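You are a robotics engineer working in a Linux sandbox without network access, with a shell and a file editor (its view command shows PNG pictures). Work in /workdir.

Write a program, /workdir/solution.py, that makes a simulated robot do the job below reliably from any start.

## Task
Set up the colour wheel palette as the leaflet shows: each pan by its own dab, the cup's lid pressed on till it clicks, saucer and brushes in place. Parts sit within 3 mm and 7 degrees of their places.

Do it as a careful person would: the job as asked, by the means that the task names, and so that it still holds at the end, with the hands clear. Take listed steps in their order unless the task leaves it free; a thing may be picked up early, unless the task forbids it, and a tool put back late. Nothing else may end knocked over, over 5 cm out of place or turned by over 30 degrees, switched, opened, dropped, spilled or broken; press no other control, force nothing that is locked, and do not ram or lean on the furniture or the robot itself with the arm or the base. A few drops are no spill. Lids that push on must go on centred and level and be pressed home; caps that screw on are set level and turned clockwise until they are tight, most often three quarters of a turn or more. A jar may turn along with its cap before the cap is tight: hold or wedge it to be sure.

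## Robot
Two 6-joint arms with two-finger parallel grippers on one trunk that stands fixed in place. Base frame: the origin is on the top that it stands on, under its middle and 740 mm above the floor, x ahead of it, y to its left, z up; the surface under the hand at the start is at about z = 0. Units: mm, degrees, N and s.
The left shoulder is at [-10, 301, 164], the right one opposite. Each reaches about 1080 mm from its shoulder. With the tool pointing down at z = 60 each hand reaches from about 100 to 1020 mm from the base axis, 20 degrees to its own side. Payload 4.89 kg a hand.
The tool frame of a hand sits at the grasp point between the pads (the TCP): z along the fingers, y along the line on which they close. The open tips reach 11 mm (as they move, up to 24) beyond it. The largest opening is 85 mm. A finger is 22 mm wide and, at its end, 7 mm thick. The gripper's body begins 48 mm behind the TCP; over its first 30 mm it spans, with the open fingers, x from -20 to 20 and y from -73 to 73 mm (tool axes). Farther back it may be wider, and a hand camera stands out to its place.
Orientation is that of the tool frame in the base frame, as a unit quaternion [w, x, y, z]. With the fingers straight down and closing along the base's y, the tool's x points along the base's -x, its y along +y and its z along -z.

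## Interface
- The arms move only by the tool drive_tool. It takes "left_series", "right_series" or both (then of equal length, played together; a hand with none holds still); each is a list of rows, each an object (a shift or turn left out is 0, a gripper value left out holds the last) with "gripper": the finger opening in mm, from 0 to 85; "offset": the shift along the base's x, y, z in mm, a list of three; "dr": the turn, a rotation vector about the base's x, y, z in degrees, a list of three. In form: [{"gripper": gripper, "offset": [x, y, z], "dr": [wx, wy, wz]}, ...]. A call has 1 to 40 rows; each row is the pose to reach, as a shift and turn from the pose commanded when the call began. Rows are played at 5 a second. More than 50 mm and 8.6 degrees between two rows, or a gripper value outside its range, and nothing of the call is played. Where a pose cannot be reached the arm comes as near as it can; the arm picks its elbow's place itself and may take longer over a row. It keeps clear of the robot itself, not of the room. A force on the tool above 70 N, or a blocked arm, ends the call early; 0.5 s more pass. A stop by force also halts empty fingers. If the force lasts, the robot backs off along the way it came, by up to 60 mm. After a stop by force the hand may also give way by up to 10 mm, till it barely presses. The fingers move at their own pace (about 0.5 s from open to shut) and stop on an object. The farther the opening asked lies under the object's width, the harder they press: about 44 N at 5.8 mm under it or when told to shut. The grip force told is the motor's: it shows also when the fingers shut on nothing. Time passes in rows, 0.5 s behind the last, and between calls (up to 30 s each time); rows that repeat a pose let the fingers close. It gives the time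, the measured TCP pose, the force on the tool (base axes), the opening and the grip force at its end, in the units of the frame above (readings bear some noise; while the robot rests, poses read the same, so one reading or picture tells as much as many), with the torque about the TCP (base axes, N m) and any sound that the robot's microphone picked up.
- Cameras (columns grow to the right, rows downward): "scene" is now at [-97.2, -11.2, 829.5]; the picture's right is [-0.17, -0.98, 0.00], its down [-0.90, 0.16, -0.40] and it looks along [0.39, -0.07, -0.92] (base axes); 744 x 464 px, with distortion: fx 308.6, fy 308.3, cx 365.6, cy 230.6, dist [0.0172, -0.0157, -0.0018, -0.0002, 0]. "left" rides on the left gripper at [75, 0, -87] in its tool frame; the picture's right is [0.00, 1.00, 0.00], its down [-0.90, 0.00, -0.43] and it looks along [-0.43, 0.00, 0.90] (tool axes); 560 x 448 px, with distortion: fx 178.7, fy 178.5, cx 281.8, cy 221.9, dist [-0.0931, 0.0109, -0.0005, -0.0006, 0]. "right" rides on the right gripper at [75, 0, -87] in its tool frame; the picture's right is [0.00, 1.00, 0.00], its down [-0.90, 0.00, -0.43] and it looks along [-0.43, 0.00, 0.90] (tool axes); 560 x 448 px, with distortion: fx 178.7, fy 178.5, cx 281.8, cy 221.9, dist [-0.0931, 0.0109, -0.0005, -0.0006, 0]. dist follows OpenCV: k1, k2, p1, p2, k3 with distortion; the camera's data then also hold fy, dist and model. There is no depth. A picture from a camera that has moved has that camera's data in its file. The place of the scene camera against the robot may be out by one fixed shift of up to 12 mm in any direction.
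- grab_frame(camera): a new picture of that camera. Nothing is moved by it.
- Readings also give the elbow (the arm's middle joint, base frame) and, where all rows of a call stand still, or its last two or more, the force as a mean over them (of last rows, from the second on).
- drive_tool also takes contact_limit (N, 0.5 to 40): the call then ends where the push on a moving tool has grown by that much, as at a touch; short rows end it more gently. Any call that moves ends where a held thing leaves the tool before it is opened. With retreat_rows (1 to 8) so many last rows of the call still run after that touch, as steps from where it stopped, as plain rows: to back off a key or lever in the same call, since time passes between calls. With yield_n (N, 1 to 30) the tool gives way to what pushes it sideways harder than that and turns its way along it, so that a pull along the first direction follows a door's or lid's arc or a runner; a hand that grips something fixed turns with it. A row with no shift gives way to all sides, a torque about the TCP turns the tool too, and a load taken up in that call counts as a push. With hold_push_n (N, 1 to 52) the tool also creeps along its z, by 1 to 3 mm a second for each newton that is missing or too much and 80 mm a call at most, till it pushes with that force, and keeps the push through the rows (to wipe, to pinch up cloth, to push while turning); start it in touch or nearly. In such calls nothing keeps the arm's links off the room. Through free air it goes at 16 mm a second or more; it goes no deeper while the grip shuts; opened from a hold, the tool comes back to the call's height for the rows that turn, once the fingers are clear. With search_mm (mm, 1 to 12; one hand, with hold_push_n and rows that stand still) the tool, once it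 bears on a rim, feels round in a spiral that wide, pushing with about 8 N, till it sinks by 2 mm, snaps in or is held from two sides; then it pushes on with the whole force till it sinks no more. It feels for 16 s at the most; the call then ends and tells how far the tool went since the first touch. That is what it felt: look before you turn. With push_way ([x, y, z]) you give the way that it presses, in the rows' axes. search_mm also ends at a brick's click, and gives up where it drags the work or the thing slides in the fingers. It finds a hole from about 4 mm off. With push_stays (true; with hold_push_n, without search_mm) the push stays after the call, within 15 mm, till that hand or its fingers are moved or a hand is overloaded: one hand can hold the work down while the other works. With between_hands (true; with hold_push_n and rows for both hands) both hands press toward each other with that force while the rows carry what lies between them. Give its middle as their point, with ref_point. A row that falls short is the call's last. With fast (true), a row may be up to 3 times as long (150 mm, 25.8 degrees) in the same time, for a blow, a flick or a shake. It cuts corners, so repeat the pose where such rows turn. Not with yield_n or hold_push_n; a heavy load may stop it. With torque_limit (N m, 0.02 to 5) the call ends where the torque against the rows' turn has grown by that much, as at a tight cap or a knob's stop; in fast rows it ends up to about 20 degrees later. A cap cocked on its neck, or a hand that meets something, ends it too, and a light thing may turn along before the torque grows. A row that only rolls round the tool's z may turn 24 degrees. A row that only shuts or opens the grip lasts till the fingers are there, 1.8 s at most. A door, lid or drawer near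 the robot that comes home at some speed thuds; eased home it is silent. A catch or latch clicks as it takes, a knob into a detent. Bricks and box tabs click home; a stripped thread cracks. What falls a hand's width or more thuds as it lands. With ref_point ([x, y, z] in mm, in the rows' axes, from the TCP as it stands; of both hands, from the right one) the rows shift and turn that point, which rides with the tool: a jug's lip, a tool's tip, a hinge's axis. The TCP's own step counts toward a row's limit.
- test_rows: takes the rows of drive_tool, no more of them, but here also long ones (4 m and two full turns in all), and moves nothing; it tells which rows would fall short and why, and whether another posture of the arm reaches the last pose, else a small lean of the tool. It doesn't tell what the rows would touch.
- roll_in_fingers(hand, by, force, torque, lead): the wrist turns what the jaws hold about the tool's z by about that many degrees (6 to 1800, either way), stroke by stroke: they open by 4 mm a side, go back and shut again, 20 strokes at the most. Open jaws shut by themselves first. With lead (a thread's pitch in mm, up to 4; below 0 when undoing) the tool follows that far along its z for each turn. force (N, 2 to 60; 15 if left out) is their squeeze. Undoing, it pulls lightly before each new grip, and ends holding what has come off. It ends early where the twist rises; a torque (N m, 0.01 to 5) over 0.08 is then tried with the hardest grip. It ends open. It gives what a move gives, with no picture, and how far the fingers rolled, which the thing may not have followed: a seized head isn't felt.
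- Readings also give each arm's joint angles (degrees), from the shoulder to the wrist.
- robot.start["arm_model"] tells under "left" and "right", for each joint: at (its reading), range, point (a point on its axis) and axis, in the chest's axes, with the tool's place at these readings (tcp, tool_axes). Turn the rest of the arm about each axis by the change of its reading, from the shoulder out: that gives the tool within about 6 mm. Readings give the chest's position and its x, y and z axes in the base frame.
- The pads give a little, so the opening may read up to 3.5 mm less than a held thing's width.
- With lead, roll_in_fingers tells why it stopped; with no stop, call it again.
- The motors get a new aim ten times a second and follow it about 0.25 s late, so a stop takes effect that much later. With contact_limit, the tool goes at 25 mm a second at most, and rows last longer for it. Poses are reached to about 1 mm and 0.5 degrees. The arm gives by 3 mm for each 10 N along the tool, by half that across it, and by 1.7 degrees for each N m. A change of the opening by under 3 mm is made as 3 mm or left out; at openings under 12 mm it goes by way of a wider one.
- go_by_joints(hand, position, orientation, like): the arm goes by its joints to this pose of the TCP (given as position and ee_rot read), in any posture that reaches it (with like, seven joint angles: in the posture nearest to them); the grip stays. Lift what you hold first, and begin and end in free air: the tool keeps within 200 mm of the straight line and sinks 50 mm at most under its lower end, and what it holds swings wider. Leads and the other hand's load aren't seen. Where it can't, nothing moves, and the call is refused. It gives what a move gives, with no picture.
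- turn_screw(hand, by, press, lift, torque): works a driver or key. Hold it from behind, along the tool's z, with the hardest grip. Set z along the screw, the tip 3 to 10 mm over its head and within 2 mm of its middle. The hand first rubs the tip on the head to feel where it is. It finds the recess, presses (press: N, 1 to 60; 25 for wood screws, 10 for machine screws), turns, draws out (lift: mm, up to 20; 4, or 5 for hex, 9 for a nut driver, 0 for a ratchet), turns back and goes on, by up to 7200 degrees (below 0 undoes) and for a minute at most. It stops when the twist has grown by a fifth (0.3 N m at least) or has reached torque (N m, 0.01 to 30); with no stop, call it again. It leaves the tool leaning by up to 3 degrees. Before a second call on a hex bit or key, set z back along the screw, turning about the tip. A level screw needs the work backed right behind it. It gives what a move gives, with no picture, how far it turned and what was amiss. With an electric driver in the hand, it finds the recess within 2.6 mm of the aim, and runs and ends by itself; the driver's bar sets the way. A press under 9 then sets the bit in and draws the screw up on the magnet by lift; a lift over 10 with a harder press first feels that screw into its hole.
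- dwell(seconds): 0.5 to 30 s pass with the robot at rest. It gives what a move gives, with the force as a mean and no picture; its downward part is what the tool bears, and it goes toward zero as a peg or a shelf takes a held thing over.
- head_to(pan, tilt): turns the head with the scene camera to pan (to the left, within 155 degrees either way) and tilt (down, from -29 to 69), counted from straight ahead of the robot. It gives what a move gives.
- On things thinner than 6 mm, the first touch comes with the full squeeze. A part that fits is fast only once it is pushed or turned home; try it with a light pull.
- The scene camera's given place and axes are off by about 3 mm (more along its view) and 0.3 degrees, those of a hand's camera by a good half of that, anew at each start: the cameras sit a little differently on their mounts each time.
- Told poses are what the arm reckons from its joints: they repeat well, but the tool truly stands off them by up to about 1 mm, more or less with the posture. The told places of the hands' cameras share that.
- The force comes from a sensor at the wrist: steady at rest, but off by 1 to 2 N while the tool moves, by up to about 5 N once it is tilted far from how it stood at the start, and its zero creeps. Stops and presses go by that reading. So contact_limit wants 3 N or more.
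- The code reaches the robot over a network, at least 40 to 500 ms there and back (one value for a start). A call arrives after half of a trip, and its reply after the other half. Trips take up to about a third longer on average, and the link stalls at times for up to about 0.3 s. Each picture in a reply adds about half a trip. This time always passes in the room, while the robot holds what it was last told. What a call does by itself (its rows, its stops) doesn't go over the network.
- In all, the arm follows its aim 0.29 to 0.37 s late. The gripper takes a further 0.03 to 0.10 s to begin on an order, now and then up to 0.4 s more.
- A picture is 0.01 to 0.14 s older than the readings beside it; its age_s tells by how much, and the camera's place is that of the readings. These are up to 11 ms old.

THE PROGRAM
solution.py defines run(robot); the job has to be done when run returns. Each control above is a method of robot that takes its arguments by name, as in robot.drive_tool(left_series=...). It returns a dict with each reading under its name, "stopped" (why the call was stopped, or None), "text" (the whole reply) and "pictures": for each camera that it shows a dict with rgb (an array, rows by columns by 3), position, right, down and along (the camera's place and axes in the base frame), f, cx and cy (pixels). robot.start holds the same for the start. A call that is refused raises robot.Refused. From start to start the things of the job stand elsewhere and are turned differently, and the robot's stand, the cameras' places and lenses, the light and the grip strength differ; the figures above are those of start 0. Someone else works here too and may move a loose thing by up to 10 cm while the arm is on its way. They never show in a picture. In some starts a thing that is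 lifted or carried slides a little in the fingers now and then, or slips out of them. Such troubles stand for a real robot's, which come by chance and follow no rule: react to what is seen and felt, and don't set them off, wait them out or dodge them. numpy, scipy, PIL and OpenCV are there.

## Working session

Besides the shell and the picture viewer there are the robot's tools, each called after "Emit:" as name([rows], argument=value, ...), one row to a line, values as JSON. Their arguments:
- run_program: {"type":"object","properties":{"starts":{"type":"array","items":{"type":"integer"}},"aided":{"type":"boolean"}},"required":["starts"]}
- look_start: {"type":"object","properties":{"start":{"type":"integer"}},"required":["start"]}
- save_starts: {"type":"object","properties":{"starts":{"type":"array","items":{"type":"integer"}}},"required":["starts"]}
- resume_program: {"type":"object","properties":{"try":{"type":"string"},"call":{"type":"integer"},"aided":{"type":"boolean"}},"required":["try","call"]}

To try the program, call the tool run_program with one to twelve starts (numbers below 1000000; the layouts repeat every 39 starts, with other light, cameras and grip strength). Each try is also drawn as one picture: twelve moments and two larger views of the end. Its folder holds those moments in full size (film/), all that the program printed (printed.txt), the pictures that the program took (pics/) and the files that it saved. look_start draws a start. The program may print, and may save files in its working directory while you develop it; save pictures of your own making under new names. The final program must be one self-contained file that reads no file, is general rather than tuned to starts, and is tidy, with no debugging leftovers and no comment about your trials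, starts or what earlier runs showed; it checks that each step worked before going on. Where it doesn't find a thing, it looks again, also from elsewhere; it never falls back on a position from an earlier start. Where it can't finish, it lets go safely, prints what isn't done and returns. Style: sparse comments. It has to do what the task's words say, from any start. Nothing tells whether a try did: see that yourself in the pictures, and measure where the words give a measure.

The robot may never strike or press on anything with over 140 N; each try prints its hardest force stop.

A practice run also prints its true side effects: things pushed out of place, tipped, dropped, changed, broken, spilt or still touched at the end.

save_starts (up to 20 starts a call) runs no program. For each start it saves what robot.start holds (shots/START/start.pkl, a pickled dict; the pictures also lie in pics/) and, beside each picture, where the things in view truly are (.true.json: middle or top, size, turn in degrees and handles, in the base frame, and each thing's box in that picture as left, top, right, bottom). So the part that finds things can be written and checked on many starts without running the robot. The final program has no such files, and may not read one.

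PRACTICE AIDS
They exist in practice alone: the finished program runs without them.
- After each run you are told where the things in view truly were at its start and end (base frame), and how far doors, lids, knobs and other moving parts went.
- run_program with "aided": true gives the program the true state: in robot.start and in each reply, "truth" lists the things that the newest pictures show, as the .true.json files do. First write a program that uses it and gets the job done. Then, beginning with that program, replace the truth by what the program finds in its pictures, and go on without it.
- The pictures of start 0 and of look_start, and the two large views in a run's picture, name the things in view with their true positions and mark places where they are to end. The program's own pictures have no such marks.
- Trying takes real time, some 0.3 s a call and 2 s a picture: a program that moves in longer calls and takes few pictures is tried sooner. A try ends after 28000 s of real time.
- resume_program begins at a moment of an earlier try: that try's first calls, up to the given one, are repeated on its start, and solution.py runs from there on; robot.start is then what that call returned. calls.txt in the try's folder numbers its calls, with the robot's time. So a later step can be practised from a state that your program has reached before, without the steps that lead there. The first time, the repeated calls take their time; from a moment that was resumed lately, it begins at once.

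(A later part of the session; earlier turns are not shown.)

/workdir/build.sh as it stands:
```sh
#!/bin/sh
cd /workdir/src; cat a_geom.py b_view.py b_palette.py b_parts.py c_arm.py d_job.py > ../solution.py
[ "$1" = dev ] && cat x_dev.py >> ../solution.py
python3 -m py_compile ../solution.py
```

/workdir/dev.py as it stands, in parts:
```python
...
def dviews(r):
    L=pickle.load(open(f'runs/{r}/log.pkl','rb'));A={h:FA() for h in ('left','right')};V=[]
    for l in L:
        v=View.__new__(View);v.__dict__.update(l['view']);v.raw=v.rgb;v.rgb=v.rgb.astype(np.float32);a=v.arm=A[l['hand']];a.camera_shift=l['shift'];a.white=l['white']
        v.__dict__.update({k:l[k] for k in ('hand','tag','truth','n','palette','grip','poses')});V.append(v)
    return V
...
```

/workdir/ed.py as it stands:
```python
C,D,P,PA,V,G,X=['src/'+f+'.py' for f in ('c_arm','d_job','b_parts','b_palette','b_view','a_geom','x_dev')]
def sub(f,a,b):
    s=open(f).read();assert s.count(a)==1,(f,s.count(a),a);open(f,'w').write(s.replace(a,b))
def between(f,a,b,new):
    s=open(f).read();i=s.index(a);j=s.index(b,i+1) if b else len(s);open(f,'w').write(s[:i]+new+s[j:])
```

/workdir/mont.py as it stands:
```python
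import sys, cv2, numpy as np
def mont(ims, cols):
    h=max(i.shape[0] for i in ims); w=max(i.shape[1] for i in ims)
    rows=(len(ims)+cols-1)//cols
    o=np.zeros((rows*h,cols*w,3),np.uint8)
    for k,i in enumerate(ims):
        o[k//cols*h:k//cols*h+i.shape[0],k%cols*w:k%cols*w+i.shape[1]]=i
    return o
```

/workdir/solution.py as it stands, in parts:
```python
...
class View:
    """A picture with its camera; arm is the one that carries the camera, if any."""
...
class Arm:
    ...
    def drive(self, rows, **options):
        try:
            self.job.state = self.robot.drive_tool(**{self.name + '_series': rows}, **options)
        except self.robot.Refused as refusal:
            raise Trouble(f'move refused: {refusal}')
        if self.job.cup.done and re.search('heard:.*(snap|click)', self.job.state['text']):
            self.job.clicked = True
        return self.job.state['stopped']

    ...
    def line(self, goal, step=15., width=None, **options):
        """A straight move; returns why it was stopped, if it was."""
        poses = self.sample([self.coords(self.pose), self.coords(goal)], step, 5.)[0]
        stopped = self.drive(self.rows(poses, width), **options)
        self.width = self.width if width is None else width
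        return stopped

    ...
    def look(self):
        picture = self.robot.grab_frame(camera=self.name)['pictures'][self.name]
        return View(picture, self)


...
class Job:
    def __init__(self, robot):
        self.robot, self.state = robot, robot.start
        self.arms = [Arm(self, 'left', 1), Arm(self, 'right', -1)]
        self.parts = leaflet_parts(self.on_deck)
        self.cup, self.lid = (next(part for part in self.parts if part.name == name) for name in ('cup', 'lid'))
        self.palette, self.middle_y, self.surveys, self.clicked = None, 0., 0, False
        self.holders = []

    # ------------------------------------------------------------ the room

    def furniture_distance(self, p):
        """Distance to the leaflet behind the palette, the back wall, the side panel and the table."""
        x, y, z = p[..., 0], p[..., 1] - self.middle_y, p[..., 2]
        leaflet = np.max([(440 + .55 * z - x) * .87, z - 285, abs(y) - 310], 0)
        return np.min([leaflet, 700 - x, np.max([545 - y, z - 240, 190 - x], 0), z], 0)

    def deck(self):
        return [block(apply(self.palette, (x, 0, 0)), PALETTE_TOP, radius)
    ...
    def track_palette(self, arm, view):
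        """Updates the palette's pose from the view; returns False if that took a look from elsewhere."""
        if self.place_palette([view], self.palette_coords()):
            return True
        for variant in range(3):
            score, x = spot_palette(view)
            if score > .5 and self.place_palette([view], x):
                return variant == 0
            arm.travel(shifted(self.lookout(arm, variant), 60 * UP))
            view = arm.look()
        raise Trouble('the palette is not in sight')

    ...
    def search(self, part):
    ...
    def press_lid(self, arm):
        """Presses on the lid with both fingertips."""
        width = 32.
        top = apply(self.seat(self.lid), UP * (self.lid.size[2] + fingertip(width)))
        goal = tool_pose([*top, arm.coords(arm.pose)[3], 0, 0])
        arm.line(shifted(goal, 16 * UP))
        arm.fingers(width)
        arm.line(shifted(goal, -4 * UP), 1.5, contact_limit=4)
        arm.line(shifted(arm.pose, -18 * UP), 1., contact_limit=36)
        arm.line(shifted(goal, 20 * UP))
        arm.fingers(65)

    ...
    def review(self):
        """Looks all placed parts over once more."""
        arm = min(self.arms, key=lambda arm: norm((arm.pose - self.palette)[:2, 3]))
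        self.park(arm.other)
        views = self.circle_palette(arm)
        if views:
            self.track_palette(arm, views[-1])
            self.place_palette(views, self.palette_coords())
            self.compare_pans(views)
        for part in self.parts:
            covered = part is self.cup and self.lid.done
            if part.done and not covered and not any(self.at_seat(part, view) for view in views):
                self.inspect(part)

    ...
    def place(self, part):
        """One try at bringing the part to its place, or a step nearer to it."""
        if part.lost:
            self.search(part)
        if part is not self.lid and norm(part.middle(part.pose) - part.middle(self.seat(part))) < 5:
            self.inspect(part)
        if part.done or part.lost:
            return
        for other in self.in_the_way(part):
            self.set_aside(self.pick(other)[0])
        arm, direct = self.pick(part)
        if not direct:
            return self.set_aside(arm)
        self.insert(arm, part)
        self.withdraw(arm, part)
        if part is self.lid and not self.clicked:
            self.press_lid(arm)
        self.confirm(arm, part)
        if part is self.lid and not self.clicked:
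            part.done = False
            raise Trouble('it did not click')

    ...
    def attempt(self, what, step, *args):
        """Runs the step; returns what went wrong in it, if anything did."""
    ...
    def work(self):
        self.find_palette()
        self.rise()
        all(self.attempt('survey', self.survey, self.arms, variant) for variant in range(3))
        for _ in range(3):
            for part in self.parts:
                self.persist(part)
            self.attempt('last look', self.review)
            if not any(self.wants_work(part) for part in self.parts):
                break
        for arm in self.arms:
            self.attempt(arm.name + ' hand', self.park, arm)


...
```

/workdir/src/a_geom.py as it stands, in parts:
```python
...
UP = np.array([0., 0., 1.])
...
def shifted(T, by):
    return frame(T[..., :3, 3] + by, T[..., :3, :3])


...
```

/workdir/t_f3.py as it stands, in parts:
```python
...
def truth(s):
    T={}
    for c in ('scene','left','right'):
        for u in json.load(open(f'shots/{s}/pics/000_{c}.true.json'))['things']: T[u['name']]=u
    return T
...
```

```bash
cd /workdir && ls runs/023_start7 runs/023_start7/film | tr '\n' ' '; ls runs/023_start7/pics | tail -3; python3 - <<'E'
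from dev import *
import glob
for r in ['023_start7','024_start8','024_start19','025_start27','025_start25','025_start26','025_start30','025_start33']:
    V=dviews(r);a=[v for v in V if v.tag=='confirm lid'][0];print(r,V[-1].truth.get('splash lid'),V[-1].truth['water cup']['centre'])
E
```

```text
runs/023_start7: calls.txt film film.png log.pkl log.txt pics printed.txt solution.py  runs/023_start7/film: 00_0s.png 01_37s.png 02_75s.png 03_116s.png 04_167s.png 05_235s.png 06_299s.png 07_411s.png 08_566s.png 09_744s.png 10_830s.png 11_922s.png 722_left.png
725_left.json
725_left.png
023_start7 {'name': 'splash lid', 'centre': [418.0, 461.0, 6.0], 'size': [54.0, 52.0, 12.0], 'yaw': 152.0, 'tilt': 0, 'foot_top_z': [0.0, 12.0]} [302.0, -33.0, 31.0]
024_start8 {'name': 'splash lid', 'centre': [366.0, 325.0, 12.0], 'size': [54.0, 52.0, 12.0], 'yaw': -110.0, 'tilt': 0, 'foot_top_z': [6.0, 18.0]} [301.0, -85.0, 31.0]
024_start19 None [240.0, -29.0, 31.0]
025_start27 {'name': 'splash lid', 'centre': [397.0, 289.0, 12.0], 'size': [54.0, 52.0, 12.0], 'yaw': -172.0, 'tilt': 0, 'foot_top_z': [6.0, 18.0]} [302.0, -31.0, 31.0]
025_start25 None [301.0, -35.0, 31.0]
025_start26 {'name': 'splash lid', 'centre': [391.0, 334.0, 12.0], 'size': [54.0, 52.0, 12.0], 'yaw': 147.0, 'tilt': 0, 'foot_top_z': [6.0, 18.0]} [249.0, -13.0, 31.0]
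025_start30 {'name': 'splash lid', 'centre': [357.0, 277.0, 12.0], 'size': [54.0, 52.0, 12.0], 'yaw': -11.0, 'tilt': 0, 'foot_top_z': [6.0, 18.0]} [302.0, -134.0, 31.0]
025_start33 {'name': 'splash lid', 'centre': [394.0, 299.0, 9.0], 'size': [54.0, 52.0, 12.0], 'yaw': -13.0, 'tilt': 8, 'foot_top_z': [-1.0, 20.0]} [325.0, -148.0, 31.0]
```

View /workdir/runs/023_start7/film.png

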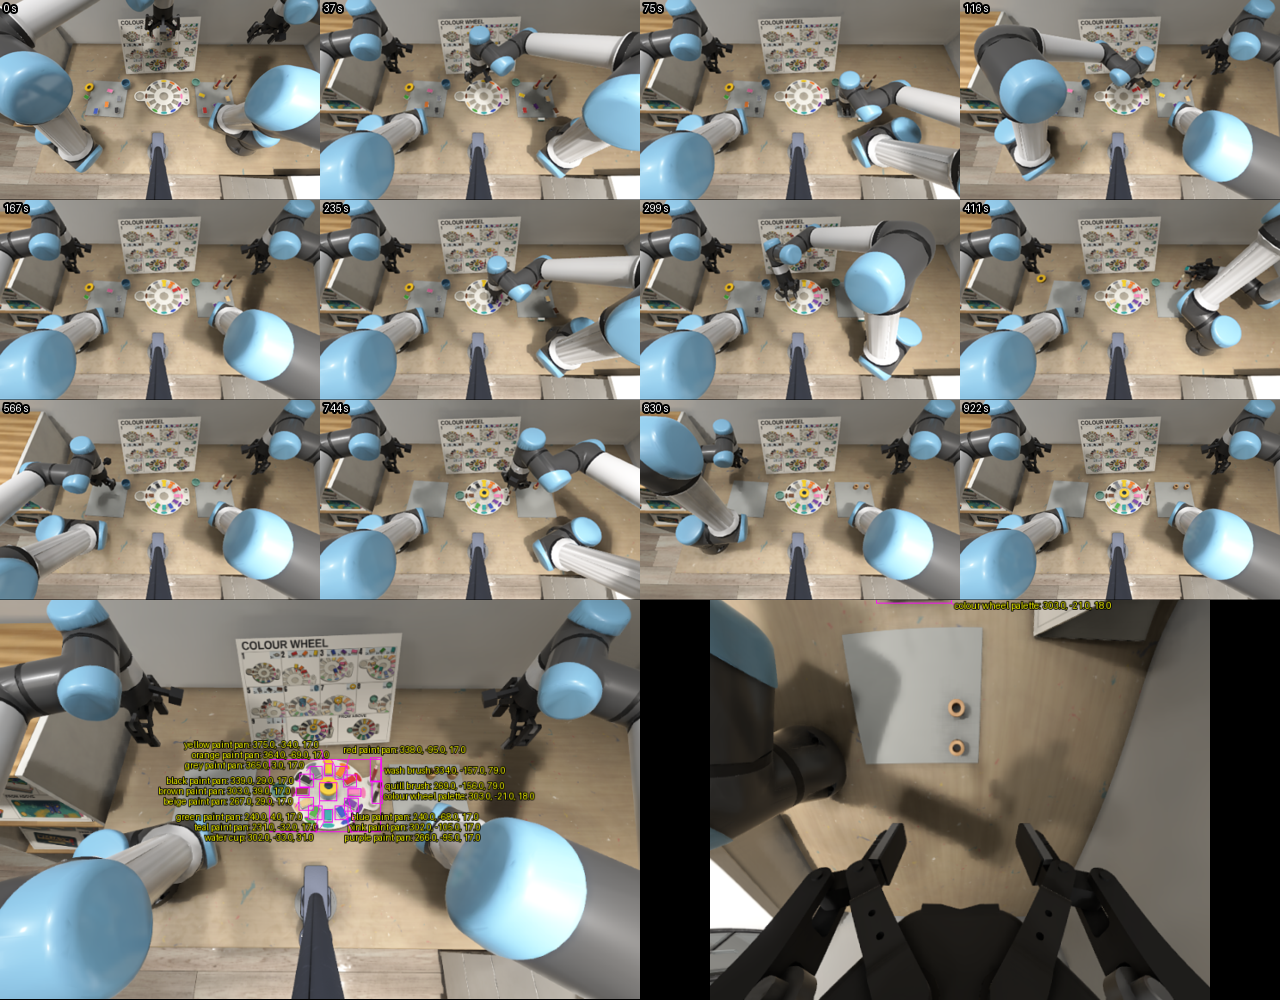

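```bash
cd /workdir && cat > e.py <<'E'
from ed import *
sub(D,"        if part is self.lid and not self.clicked:\n            self.press_lid(arm)","        if part is self.lid:\n            self.press_lid(arm)")
sub(D,"covered = part is self.cup and self.lid.done","covered = part is self.cup and self.clicked")
sub(D,"        all(self.attempt('survey', self.survey, self.arms, variant) for variant in range(3))\n","""        for variant in range(3):
            if not self.attempt('survey', self.survey, self.arms, variant):
                break
""")
sub(C,"""        if self.job.cup.done and re.search('heard:.*(snap|click)', self.job.state['text']):
            self.job.clicked = True
""","""        self.job.listen(self.job.state)
""")
sub(C,"""        picture = self.robot.grab_frame(camera=self.name)['pictures'][self.name]
        return View(picture, self)""","""        reply = self.robot.grab_frame(camera=self.name)
        self.job.listen(reply)
        return View(reply['pictures'][self.name], self)""")
sub(D,"""    # ------------------------------------------------------------ the room
""","""    def listen(self, reply):
        if self.cup.done and re.search('heard:.*(snap|click)', reply['text']):
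            self.clicked = True

    # ------------------------------------------------------------ the room
""")
sub(D,"""        arm.line(shifted(arm.pose, -18 * UP), 1., contact_limit=36)
        arm.line(shifted(goal, 20 * UP))
""","""        touch = arm.pose
        for depth, force in ((18, 34), (24, 40)):
            arm.line(shifted(touch, -depth * UP), 1., contact_limit=force)
            arm.line(shifted(touch, 2 * UP))
            if self.clicked:
                break
        arm.line(shifted(goal, 20 * UP))
""")
E
python3 e.py; ./build.sh; awk 'length>120{print FILENAME":"FNR": "$0}' src/[a-d]_*.py; python3 -m pyflakes solution.py 2>&1 | head; python3 - <<'E'
import ast,re
s=open('solution.py').read();t=ast.parse(s)
names={n.name for n in ast.walk(t) if isinstance(n,(ast.FunctionDef,ast.ClassDef))}|{n.id for n in ast.walk(t) if isinstance(n,ast.Name) and isinstance(n.ctx,ast.Store)}|{n.attr for n in ast.walk(t) if isinstance(n,ast.Attribute) and isinstance(n.ctx,ast.Store)}|{a.arg for n in ast.walk(t) if isinstance(n,ast.arguments) for a in n.args}
print([n for n in names if len(re.findall(r'\b'+n+r'\b',s))<2],len(s.split('\n')))
E
sed -n 60,88p src/a_geom.py; sed -n 23,34p src/b_palette.py;  sed -n 47,53p src/b_palette.py; sed -n 69,80p src/b_palette.py
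```

```text
src/b_parts.py:290:         return np.clip(along - norm(step * norm(expected) - np.outer(along, unit(expected))), 0, 1).sum() / max(len(rgb), 1)
src/b_parts.py:295:         return shifted(other, (self.middle(T) - self.middle(other)) * [1, 1, 0] + (self.lowest(T) - self.lowest(other)) * UP)
src/b_parts.py:440:         layers = [np.where(seen, self.handle(rgb), self.handle(np.float32([[150] * 3]))) for rgb, seen in zip(tops, seens)]
src/b_parts.py:459:             return Part.measure(self, views, turned, reaches) if self.tuft(views, turned) > self.tuft(views, T) else (T, backing)
src/d_job.py:197:             return [(score, shifted(T, -17 * UP)) for score, T in spot_rectangles(views, *area(1.25), ground + 17, (16, 10))]
src/d_job.py:205:             doubt = 5 * max(1.4 - score - np.nan_to_num(backing).max(), 0) + max(abs(middle[2] - start[2, 3] - 8) - 6, 0) / 2
src/d_job.py:568:                 arm.line(shifted(arm.pose, -(arm.held.lowest(arm.pose @ inverse(arm.grip)) + 3) * UP), 6, contact_limit=5)
python3.13: No module named pyflakes
['run'] 1687


def swing(a, b):
    """Rotation vector of the shortest turn from direction a to direction b."""
    return unit(np.cross(a, b)) * angle_between(a, b)


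def heading(v):
    return np.degrees(np.arctan2(v[..., 1], v[..., 0]))


def wrap(angle, period=360):
    return (angle + period / 2) % period - period / 2


def tool_pose(q):
    """Pose from (x, y, z, yaw, lean about x, lean about y); all zero angles point straight down."""
    q = np.asarray(q, float)
    lean = rotation(q[..., [4, 5, 5]] * [1, 1, 0])
    return frame(q[..., :3], lean @ yawed(q[..., 3]) @ DOWN)


def ring(radius, z=0., count=24):
    a = np.arange(count) * 2 * np.pi / count
    return np.c_[radius * np.cos(a), radius * np.sin(a), np.full(count, float(z))]


# ---------------------------------------------------------------- robot model

def flat_pose(x):
    return frame([x[0], x[1], 0], yawed(x[2]))


def spot_palette(view):
    """Rough place and turn of the wheel of dabs, with a score."""
    step = 3.
    xs, ys = np.arange(30, 600, step), np.arange(-480, 420, step)
    rgb, seen = view.top_view(xs, ys, PALETTE_TOP)
    colour = cv2.GaussianBlur(tint(rgb), (0, 0), 1.)
    colour = (colour - cv2.GaussianBlur(colour, (0, 0), 7.)) * seen[..., None]
    maps = []
        if total[j, i] / len(maps) > best[0]:
            best = (total[j, i] / len(maps), np.array([xs[i], ys[j], yaw]))
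    return best


def fit_palette(views, start, reaches=(7, 4, 2, 1), arm=None):
    """Refines the palette's (x, y, yaw); given an arm, also where its camera really sits."""


def white_balance(views, palette):
    """The colour cast of the views, from the brighter unclipped parts of the palette's white hub."""
    hub = apply(palette, np.vstack([ring(radius, PALETTE_TOP, 36) for radius in (33, 40, 47)]))
    rgb = seen_colours(views, hub)
    rgb = rgb[np.argsort(rgb.max(1))][:max((rgb.max(1) < 240).sum(), 20)]
    rgb = rgb[len(rgb) // 2:] + 1
    return np.median(rgb / rgb.mean(1, keepdims=True), 0)
```

```bash
cd /workdir && ls && cat build.sh && wc -l src/*.py solution.py && awk 'length>120 {print FILENAME": "FNR": "$0}' src/[a-d]*.py
```

```text
__pycache__
an_reach.py
base.py
build.sh
cam.py
dev.py
ds.py
e.py
ed.py
fit0.py
fit_reach.py
fit_reach2.py
kin0.py
lg.sh
lib.py
mk.sh
mont.py
pics
runs
shots
solution.py
src
start0
t1.py
t2.py
t_bind.py
t_br.py
t_br2.py
t_chain.py
t_col.py
t_col2.py
t_colfit.py
t_colplot.py
t_colstat.py
t_dim.py
t_f3.py
t_fall.py
t_feas.py
t_feas2.py
t_fit.py
t_fit2.py
t_fit3.py
t_hist.py
t_home.py
t_id.py
t_lid.py
t_pal.py
t_pan.py
t_pan2.py
t_pan3.py
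t_pan4.py
t_round.py
t_seat.py
t_show.py
t_show2.py
t_side.py
t_spot.py
t_st.py
t_swap.py
tmp
tr.py
v1.py
v2.py
#!/bin/sh
cd /workdir/src; cat a_geom.py b_view.py b_palette.py b_parts.py c_arm.py d_job.py > ../solution.py
[ "$1" = dev ] && cat x_dev.py >> ../solution.py
python3 -m py_compile ../solution.py
   153 src/a_geom.py
    77 src/b_palette.py
   469 src/b_parts.py
   157 src/b_view.py
   206 src/c_arm.py
   624 src/d_job.py
    82 src/x_collect.py
   102 src/x_dev.py
    45 src/x_drop.py
  1686 solution.py
  3601 total
src/b_parts.py: 290:         return np.clip(along - norm(step * norm(expected) - np.outer(along, unit(expected))), 0, 1).sum() / max(len(rgb), 1)
src/b_parts.py: 295:         return shifted(other, (self.middle(T) - self.middle(other)) * [1, 1, 0] + (self.lowest(T) - self.lowest(other)) * UP)
src/b_parts.py: 440:         layers = [np.where(seen, self.handle(rgb), self.handle(np.float32([[150] * 3]))) for rgb, seen in zip(tops, seens)]
src/b_parts.py: 459:             return Part.measure(self, views, turned, reaches) if self.tuft(views, turned) > self.tuft(views, T) else (T, backing)
src/d_job.py: 197:             return [(score, shifted(T, -17 * UP)) for score, T in spot_rectangles(views, *area(1.25), ground + 17, (16, 10))]
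src/d_job.py: 205:             doubt = 5 * max(1.4 - score - np.nan_to_num(backing).max(), 0) + max(abs(middle[2] - start[2, 3] - 8) - 6, 0) / 2
src/d_job.py: 568:                 arm.line(shifted(arm.pose, -(arm.held.lowest(arm.pose @ inverse(arm.grip)) + 3) * UP), 6, contact_limit=5)
```

```bash
cd /workdir && cat src/a_geom.py src/b_view.py src/b_palette.py
```

```text
"""Sets up the colour wheel palette: twelve pans, the cup with its lid, the saucer and two brushes."""
import re

import cv2
import numpy as np
from scipy.optimize import linear_sum_assignment
from scipy.spatial.transform import Rotation

UP = np.array([0., 0., 1.])
DOWN = np.diag([-1., 1., -1.])


# ---------------------------------------------------------------- geometry

def norm(v):
    return np.linalg.norm(v, axis=-1)


def unit(v):
    return v / np.maximum(norm(v), 1e-9)[..., None]


def dot(a, b):
    return (a * b).sum(-1)


def rotation(v):
    return Rotation.from_rotvec(np.array(v, float), degrees=True).as_matrix()


def rotvec(R):
    return Rotation.from_matrix(R).as_rotvec(degrees=True)


def yawed(angle):
    return rotation(np.multiply.outer(angle, UP))


def frame(p=(0, 0, 0), R=np.eye(3)):
    p = np.asarray(p, float)
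    T = np.zeros(np.broadcast_shapes(p.shape[:-1], R.shape[:-2]) + (4, 4))
    T[..., :3, :3], T[..., :3, 3], T[..., 3, 3] = R, p, 1
    return T


def inverse(T):
    return np.linalg.inv(T)


def apply(T, points):
    return np.asarray(points, float) @ T[:3, :3].T + T[:3, 3]


def shifted(T, by):
    return frame(T[..., :3, 3] + by, T[..., :3, :3])


def angle_between(a, b):
    return np.degrees(np.arccos(np.clip(dot(unit(a), unit(b)), -1, 1)))


def swing(a, b):
    """Rotation vector of the shortest turn from direction a to direction b."""
    return unit(np.cross(a, b)) * angle_between(a, b)


def heading(v):
    return np.degrees(np.arctan2(v[..., 1], v[..., 0]))


def wrap(angle, period=360):
    return (angle + period / 2) % period - period / 2


def tool_pose(q):
    """Pose from (x, y, z, yaw, lean about x, lean about y); all zero angles point straight down."""
    q = np.asarray(q, float)
    lean = rotation(q[..., [4, 5, 5]] * [1, 1, 0])
    return frame(q[..., :3], lean @ yawed(q[..., 3]) @ DOWN)


def ring(radius, z=0., count=24):
    a = np.arange(count) * 2 * np.pi / count
    return np.c_[radius * np.cos(a), radius * np.sin(a), np.full(count, float(z))]


# ---------------------------------------------------------------- robot model

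def fingertip(width):
    """How far the fingertips reach beyond the TCP at this opening."""
    return np.sqrt(57.15 ** 2 - (width / 2 - 5) ** 2) - 32.6


def hand_balls(width):
    """The hand with its camera as balls (x, y, z, radius) in the tool frame."""
    tip, half = fingertip(width), width / 2
    balls = [(0, 0, -76, 28), (0, 0, -115, 42), (0, 0, -158, 45), (0, 0, -200, 45), (76, 0, -108, 26)]
    balls += [(-46, y, z, 12.5) for y in (-13, 0, 13) for z in (-98, -112)]
    for s in (-1, 1):
        balls += [(x, s * (half + 3.5), tip - back, 4.2) for x in (-7.5, 0, 7.5) for back in (3.5, 14)]
        balls += [(0, s * (half + 8), tip - 27, 11), (0, s * (half + 18), tip - 48, 17), (0, s * 50, -72, 21)]
    return np.array(balls, float)


def segment_distance(p, a, b):
    t = np.clip(dot(p - a, b - a) / dot(b - a, b - a), 0, 1)
    return norm(p - a - t[..., None] * (b - a))


def block(at, top, radius=0., half=(0., 0.), yaw=0.):
    """An upright obstacle whose footprint is a rectangle grown by radius."""
    return (at[0], at[1], np.cos(np.radians(yaw)), np.sin(np.radians(yaw)), half[0], half[1], radius, top)


def block_distance(p, blocks):
    x, y, c, s, hx, hy, radius, top = np.array(blocks, np.float32).T
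    p = p.astype(np.float32)
    dx, dy, dz = p[..., :1] - x, p[..., 1:2] - y, p[..., 2:] - top
    u, v = abs(dx * c + dy * s) - hx, abs(dy * c - dx * s) - hy
    side = np.hypot(np.maximum(u, 0), np.maximum(v, 0)) + np.minimum(np.maximum(u, v), 0) - radius
    return (np.hypot(np.maximum(side, 0), np.maximum(dz, 0)) + np.minimum(np.maximum(side, dz), 0)).min(-1)


class Posture:
    """Where the links of one arm (side 1 left, -1 right) are for an array of tool poses."""

    def __init__(self, side, T):
        x, y, z, p = (T[:, :3, k] for k in range(4))
        base = np.array([60., 420. * side, 164.])
        flange = p - 242 * z
        span = norm((flange - base)[:, :2])
        self.pan = heading(flange - base) + side * np.degrees(np.arcsin(np.minimum(134 / span, 1)))
        out = yawed(self.pan)[:, :, 0]
        inward = side * np.cross(out, UP)
        axis = unit(side * np.cross(inward, z))
        wrist = flange - 100 * axis
        reach, height = dot(wrist - base, out), wrist[:, 2] - base[2]
        bend = np.arccos(np.clip((reach ** 2 + height ** 2 - 425 ** 2 - 392 ** 2) / (2 * 425 * 392), -1, 1))
        lift = np.arctan2(reach, height) - np.arctan2(392 * np.sin(bend), 425 + 392 * np.cos(bend))
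        elbow = base + 425 * (np.sin(lift)[:, None] * out + np.cos(lift)[:, None] * UP)
        self.roll = np.degrees(np.arctan2(dot(y, axis), -dot(x, axis)))
        self.room = 6 * np.min([172 - abs(self.roll), 163 - np.degrees(bend), np.degrees(bend) - 10,
                                (span - 140) / 6, 70 - abs(angle_between(z, inward) - 90)], 0)
        fore = wrist - 127 * inward
        self.wrist = np.stack([flange, flange + 35 * axis, wrist], 1)
        self.forearm = np.stack([wrist - 64 * inward] + [fore + t * (elbow - fore) for t in (0, .2, .4, .6, .8)], 1)
        self.bars = [(base + 60 * inward, base + 150 * inward, 63), (base + 137 * inward, elbow + 137 * inward, 88)]


STAND = [block((60, y), top, radius) for y in (-420, 420) for top, radius in ((76, 103), (217, 85))]
STAND += [block((0, 0), 52, 55), block((0, 0), 170, 28)]
CAMERA = np.array([75., 0, -87, 1])
MAST = np.array([[10., 0, 100], [-100., 0, 830]])


# ---------------------------------------------------------------- pictures

def cuboid(xs, ys, zs):
    return np.array([(x, y, z) for x in xs for y in ys for z in zs], float)


def plane(xs, ys, z):
    return np.stack(np.broadcast_arrays(xs[None], ys[:, None], z), -1)


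class View:
    """A picture with its camera; arm is the one that carries the camera, if any."""

    def __init__(self, picture, arm=None):
        self.rgb = cv2.GaussianBlur(picture['rgb'].astype(np.float32), (0, 0), .45)
        u, _, v = np.linalg.svd(np.array([picture[key] for key in ('right', 'down', 'along')], float))
        self.axes, self.place, self.arm = u @ v, np.array(picture['position'], float), arm
        self.focal = np.array([picture['f'], picture.get('fy', picture['f'])])
        self.centre = np.array([picture['cx'], picture['cy']])
        self.dist = np.array(picture.get('dist', [0] * 5), float)
        self.open = np.zeros(self.rgb.shape[:2], np.uint8)
        self.open[3:-3, 3:-3] = 1
        if arm:
            self.tool = arm.pose
            self.mask_fingers(arm.reading('opening'))

    def mask_fingers(self, width):
        tip, half = fingertip(width), width / 2 + 1
        for s in (-1, 1):
            finger = cuboid((-11.5, 11.5), (s * half, s * (half + 7.5)), (tip - 42, tip + .5))
            links = np.array([(18, half + 8, tip - 40), (14, half + 24, tip - 48), (-14, half + 24, tip - 44),
                              (-14, half + 8, tip - 26), (-20, half, tip - 42), (20, half, tip - 42),
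                              (16, half + 36, -66), (25, half + 36, -95), (25, 10, -95)]) * [1, s, 1]
            for points in (finger, links):
                self.mask(apply(self.tool, points))
        self.mask(apply(self.tool, np.vstack([cuboid([12], (-32, 32), [-47]), cuboid([40], (-40, 40), [-92])])))

    def mask(self, points):
        cv2.fillConvexPoly(self.open, cv2.convexHull(self.project(points).round().astype(np.int32)), 0)

    @property
    def origin(self):
        return self.place + self.tool[:3, :3] @ self.arm.camera_shift if self.arm else self.place

    def project(self, points):
        local = (points - self.origin) @ self.axes.T
        xy = local[..., :2] / np.maximum(local[..., 2:], norm(local[..., :2])[..., None] / 3 + 1e-6)
        x, y = xy[..., 0], xy[..., 1]
        r = np.minimum(x * x + y * y, 5)
        k1, k2, p1, p2, k3 = self.dist
        gain = 1 + r * (k1 + r * (k2 + r * k3))
        bent = [x * gain + 2 * p1 * x * y + p2 * (r + 2 * x * x), y * gain + p1 * (r + 2 * y * y) + 2 * p2 * x * y]
        return np.stack(bent, -1) * self.focal + self.centre

    @staticmethod
    def lookup(image, uv, how):
        uv = uv.astype(np.float32)
        flat = uv.reshape(-1, uv.shape[-2], 2)
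        return cv2.remap(image, flat, None, how).reshape(uv.shape[:-1] + image.shape[2:])

    def colours(self, uv):
        return self.lookup(self.rgb, uv, cv2.INTER_LINEAR) / np.float32(self.arm.white if self.arm else 1)

    def sees(self, uv):
        return self.lookup(self.open, uv, cv2.INTER_NEAREST) > 0

    def sample(self, points):
        uv = self.project(points)
        return self.colours(uv), self.sees(uv)

    def scale(self, point):
        """Pixels per mm at that point."""
        return self.focal[0] / norm(point - self.origin)

    def top_view(self, xs, ys, z):
        return self.sample(plane(xs, ys, z))

    def edges(self, uv, normals, reach, slope):
        """Along each normal, the offset and strength of the best edge; slope rates colour steps."""
        steps = np.arange(-reach - 1, reach + 1.01, 1 / 3)
        line = uv[:, None] + steps[None, :, None] * normals[:, None]
        colours = self.colours(line)
        strength = slope(colours[:, :-4], colours[:, 4:])
        steps = steps[2:-2]
        left, middle, right = strength[:, :-2], strength[:, 1:-1], strength[:, 2:]
        tops = np.where((middle >= left) & (middle >= right), middle, 0)
        best = (np.arange(len(uv)), (tops * (1 - .5 * (steps[1:-1] / (reach + 1)) ** 2)).argmax(1))
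        curve = np.minimum(left[best] - 2 * middle[best] + right[best], -1e-9)
        offset = steps[1:-1][best[1]] + np.clip((left[best] - right[best]) / curve / 2, -1, 1) / 3
        seen = self.sees(uv) & self.sees(uv + normals * (offset[:, None] + 1))
        return offset, np.maximum(tops[best], 0), seen


def whitening(inner, outer):
    """How much whiter it gets from the inner colour to the outer one."""
    return (outer.min(-1) - inner.min(-1)) / (inner.mean(-1) + outer.mean(-1) + 30) * 2


def tint(rgb):
    """Colour without its brightness, as two opponent channels."""
    r, g, b = np.moveaxis(rgb / (rgb.sum(-1, keepdims=True) + 25), -1, 0)
    return np.stack([(2 * r - g - b) / 2, (g - b) * .866], -1)


def shades(rgb):
    """Tint and log brightness, weighted so that distances between colours compare."""
    return np.concatenate([2.5 * tint(rgb), np.log(rgb.mean(-1, keepdims=True) + 20)], -1)


def hue_match(rgb, hue, full):
    """0 to 1: how far the colour leans toward the hue (an angle); 1 from the saturation full on."""
    along, across = np.moveaxis(tint(rgb) @ yawed(hue)[:2, :2], -1, 0)
    return np.clip((along - 2 * abs(across)) / full, 0, 1)


def seen_colours(views, points):
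    return np.vstack([rgb[seen] for rgb, seen in (view.sample(points) for view in views)])


def peaks(score, xs, ys, count, apart):
    """The highest places of a map as (value, x, y, index), at least apart cells from each other."""
    score, found = np.array(score, np.float32), []
    for _ in range(count):
        j, i = np.unravel_index(score.argmax(), score.shape)
        found.append((score[j, i], xs[i], ys[j], (j, i)))
        cv2.circle(score, (int(i), int(j)), apart, -9, -1)
    return found


def fit_edges(views, outline, start, raters, reaches, prior, floor=.03):
    """Moves a model until its outlines lie on edges in the views.

    outline(view, x) gives the image normals and a function that maps parameters to the outline's pixels.
    Returns the parameters and, for each view, how well each visible outline point is backed by an edge.
    """
    x = np.array(start, float)
    for reach in reaches:
        matches = []
        for view, slope in zip(views, raters):
            pixels, normals, unit_length = outline(view, x)
            uv = pixels(x)
            span = max(reach * unit_length, 1.4)
            offset, strength, seen = view.edges(uv, normals, span, slope)
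            weight = seen * strength / (strength + floor)
            matches.append((pixels, normals, uv + offset[:, None] * normals, weight, seen, span))
        for _ in range(3):
            def misses(x):
                return np.concatenate([dot(m[0](x) - m[2], m[1]) for m in matches] + [prior(x)])

            miss = misses(x)
            slopes = np.stack([(misses(x + d) - miss) * 100 for d in np.eye(len(x)) / 100], 1)
            weights = np.concatenate([m[3] / (1 + (dot(m[0](x) - m[2], m[1]) * 3.5 / m[5]) ** 2) for m in matches])
            weighted = slopes.T * np.r_[weights, np.ones(len(miss) - len(weights))]
            x = x - np.linalg.solve(weighted @ slopes + .003 * np.eye(len(x)), weighted @ miss)
    return x, [(m[3] * np.exp(-(dot(m[0](x) - m[2], m[1]) / .8) ** 2))[m[4]] for m in matches]


# ---------------------------------------------------------------- the palette

PAINTS = {  # in the leaflet's order: direction on the wheel, hue, saturation, lightness against the surroundings
    'red': (30, 0, .35, -.3), 'orange': (60, 24, .31, -.12), 'yellow': (90, 51, .27, .03),
    'blue': (300, -130, .26, -.27), 'purple': (330, -90, .175, -.27), 'pink': (0, -30, .14, .12),
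    'beige': (210, 39, .106, .13), 'green': (240, 116, .205, -.35), 'teal': (270, -178, .21, -.2),
    'grey': (120, -131, .026, -.12), 'black': (150, -127, .01, -.77), 'brown': (180, 19, .165, -.5)}
EMPTY_WELL, BARE_WHITE = (38, .028, -.3), (0, 0., .35)
PALETTE_TOP, WELL_FLOOR, SOCKET_TOP = 15., 9., 36.
DAB = (99.5, 6.9, 16.3)


def palette_outline():
    """Points and outward normals of the dabs' rims in the palette's frame."""
    circle = ring(1, count=14)
    points = [(circle * [DAB[1], DAB[2], 0] + [DAB[0], 0, PALETTE_TOP]) @ yawed(a).T for a in range(0, 360, 30)]
    normals = [unit(circle * [DAB[2], DAB[1], 0]) @ yawed(a).T for a in range(0, 360, 30)]
    return np.vstack(points), np.vstack(normals)


def flat_pose(x):
    return frame([x[0], x[1], 0], yawed(x[2]))


def spot_palette(view):
    """Rough place and turn of the wheel of dabs, with a score."""
    step = 3.
    xs, ys = np.arange(30, 600, step), np.arange(-480, 420, step)
    rgb, seen = view.top_view(xs, ys, PALETTE_TOP)
    colour = cv2.GaussianBlur(tint(rgb), (0, 0), 1.)
    colour = (colour - cv2.GaussianBlur(colour, (0, 0), 7.)) * seen[..., None]
    maps = []
    for angle, hue, saturation, _ in PAINTS.values():
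        if saturation > .13:
            along, across = np.moveaxis(colour @ yawed(hue)[:2, :2], -1, 0)
            match = np.clip((along - abs(across)) / .06, 0, 1).astype(np.float32)
            maps.append((angle, np.pad(cv2.GaussianBlur(match, (0, 0), 1.), 40)))
    best = (0, None)
    for yaw in range(0, 360, 4):
        total = 0
        for angle, match in maps:
            i, j = 40 + np.round(yawed(yaw + angle)[:2, 0] * DAB[0] / step).astype(int)
            total = total + match[j:j + len(ys), i:i + len(xs)]
        j, i = np.unravel_index(total.argmax(), total.shape)
        if total[j, i] / len(maps) > best[0]:
            best = (total[j, i] / len(maps), np.array([xs[i], ys[j], yaw]))
    return best


def fit_palette(views, start, reaches=(7, 4, 2, 1), arm=None):
    """Refines the palette's (x, y, yaw); given an arm, also where its camera really sits."""
    points, normals = palette_outline()

    def outline(view, x):
        def pixels(x):
            shift = view.tool[:3, :3] @ x[4:] if arm else 0
            return view.project(apply(flat_pose(x), points + x[3] * normals) - shift)

        along = pixels(x + np.eye(len(x))[3]) - pixels(x)
        ahead = view.project(apply(flat_pose(x), points + np.cross(UP, normals)))
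        across = unit(ahead - view.project(apply(flat_pose(x), points)))[:, ::-1] * [1, -1]
        return pixels, across * np.sign(dot(across, along))[:, None], view.scale(np.r_[x[:2], 0])

    x, backing = fit_edges(views, outline, np.r_[start, np.zeros(4 if arm else 1)], [whitening] * len(views),
                           reaches, lambda x: x[3:] * [1, .05, .05, .05][:len(x) - 3], floor=.05)
    return x, np.concatenate(backing)


def white_balance(views, palette):
    """The colour cast of the views, from the brighter unclipped parts of the palette's white hub."""
    hub = apply(palette, np.vstack([ring(radius, PALETTE_TOP, 36) for radius in (33, 40, 47)]))
    rgb = seen_colours(views, hub)
    rgb = rgb[np.argsort(rgb.max(1))][:max((rgb.max(1) < 240).sum(), 20)]
    rgb = rgb[len(rgb) // 2:] + 1
    return np.median(rgb / rgb.mean(1, keepdims=True), 0)
```

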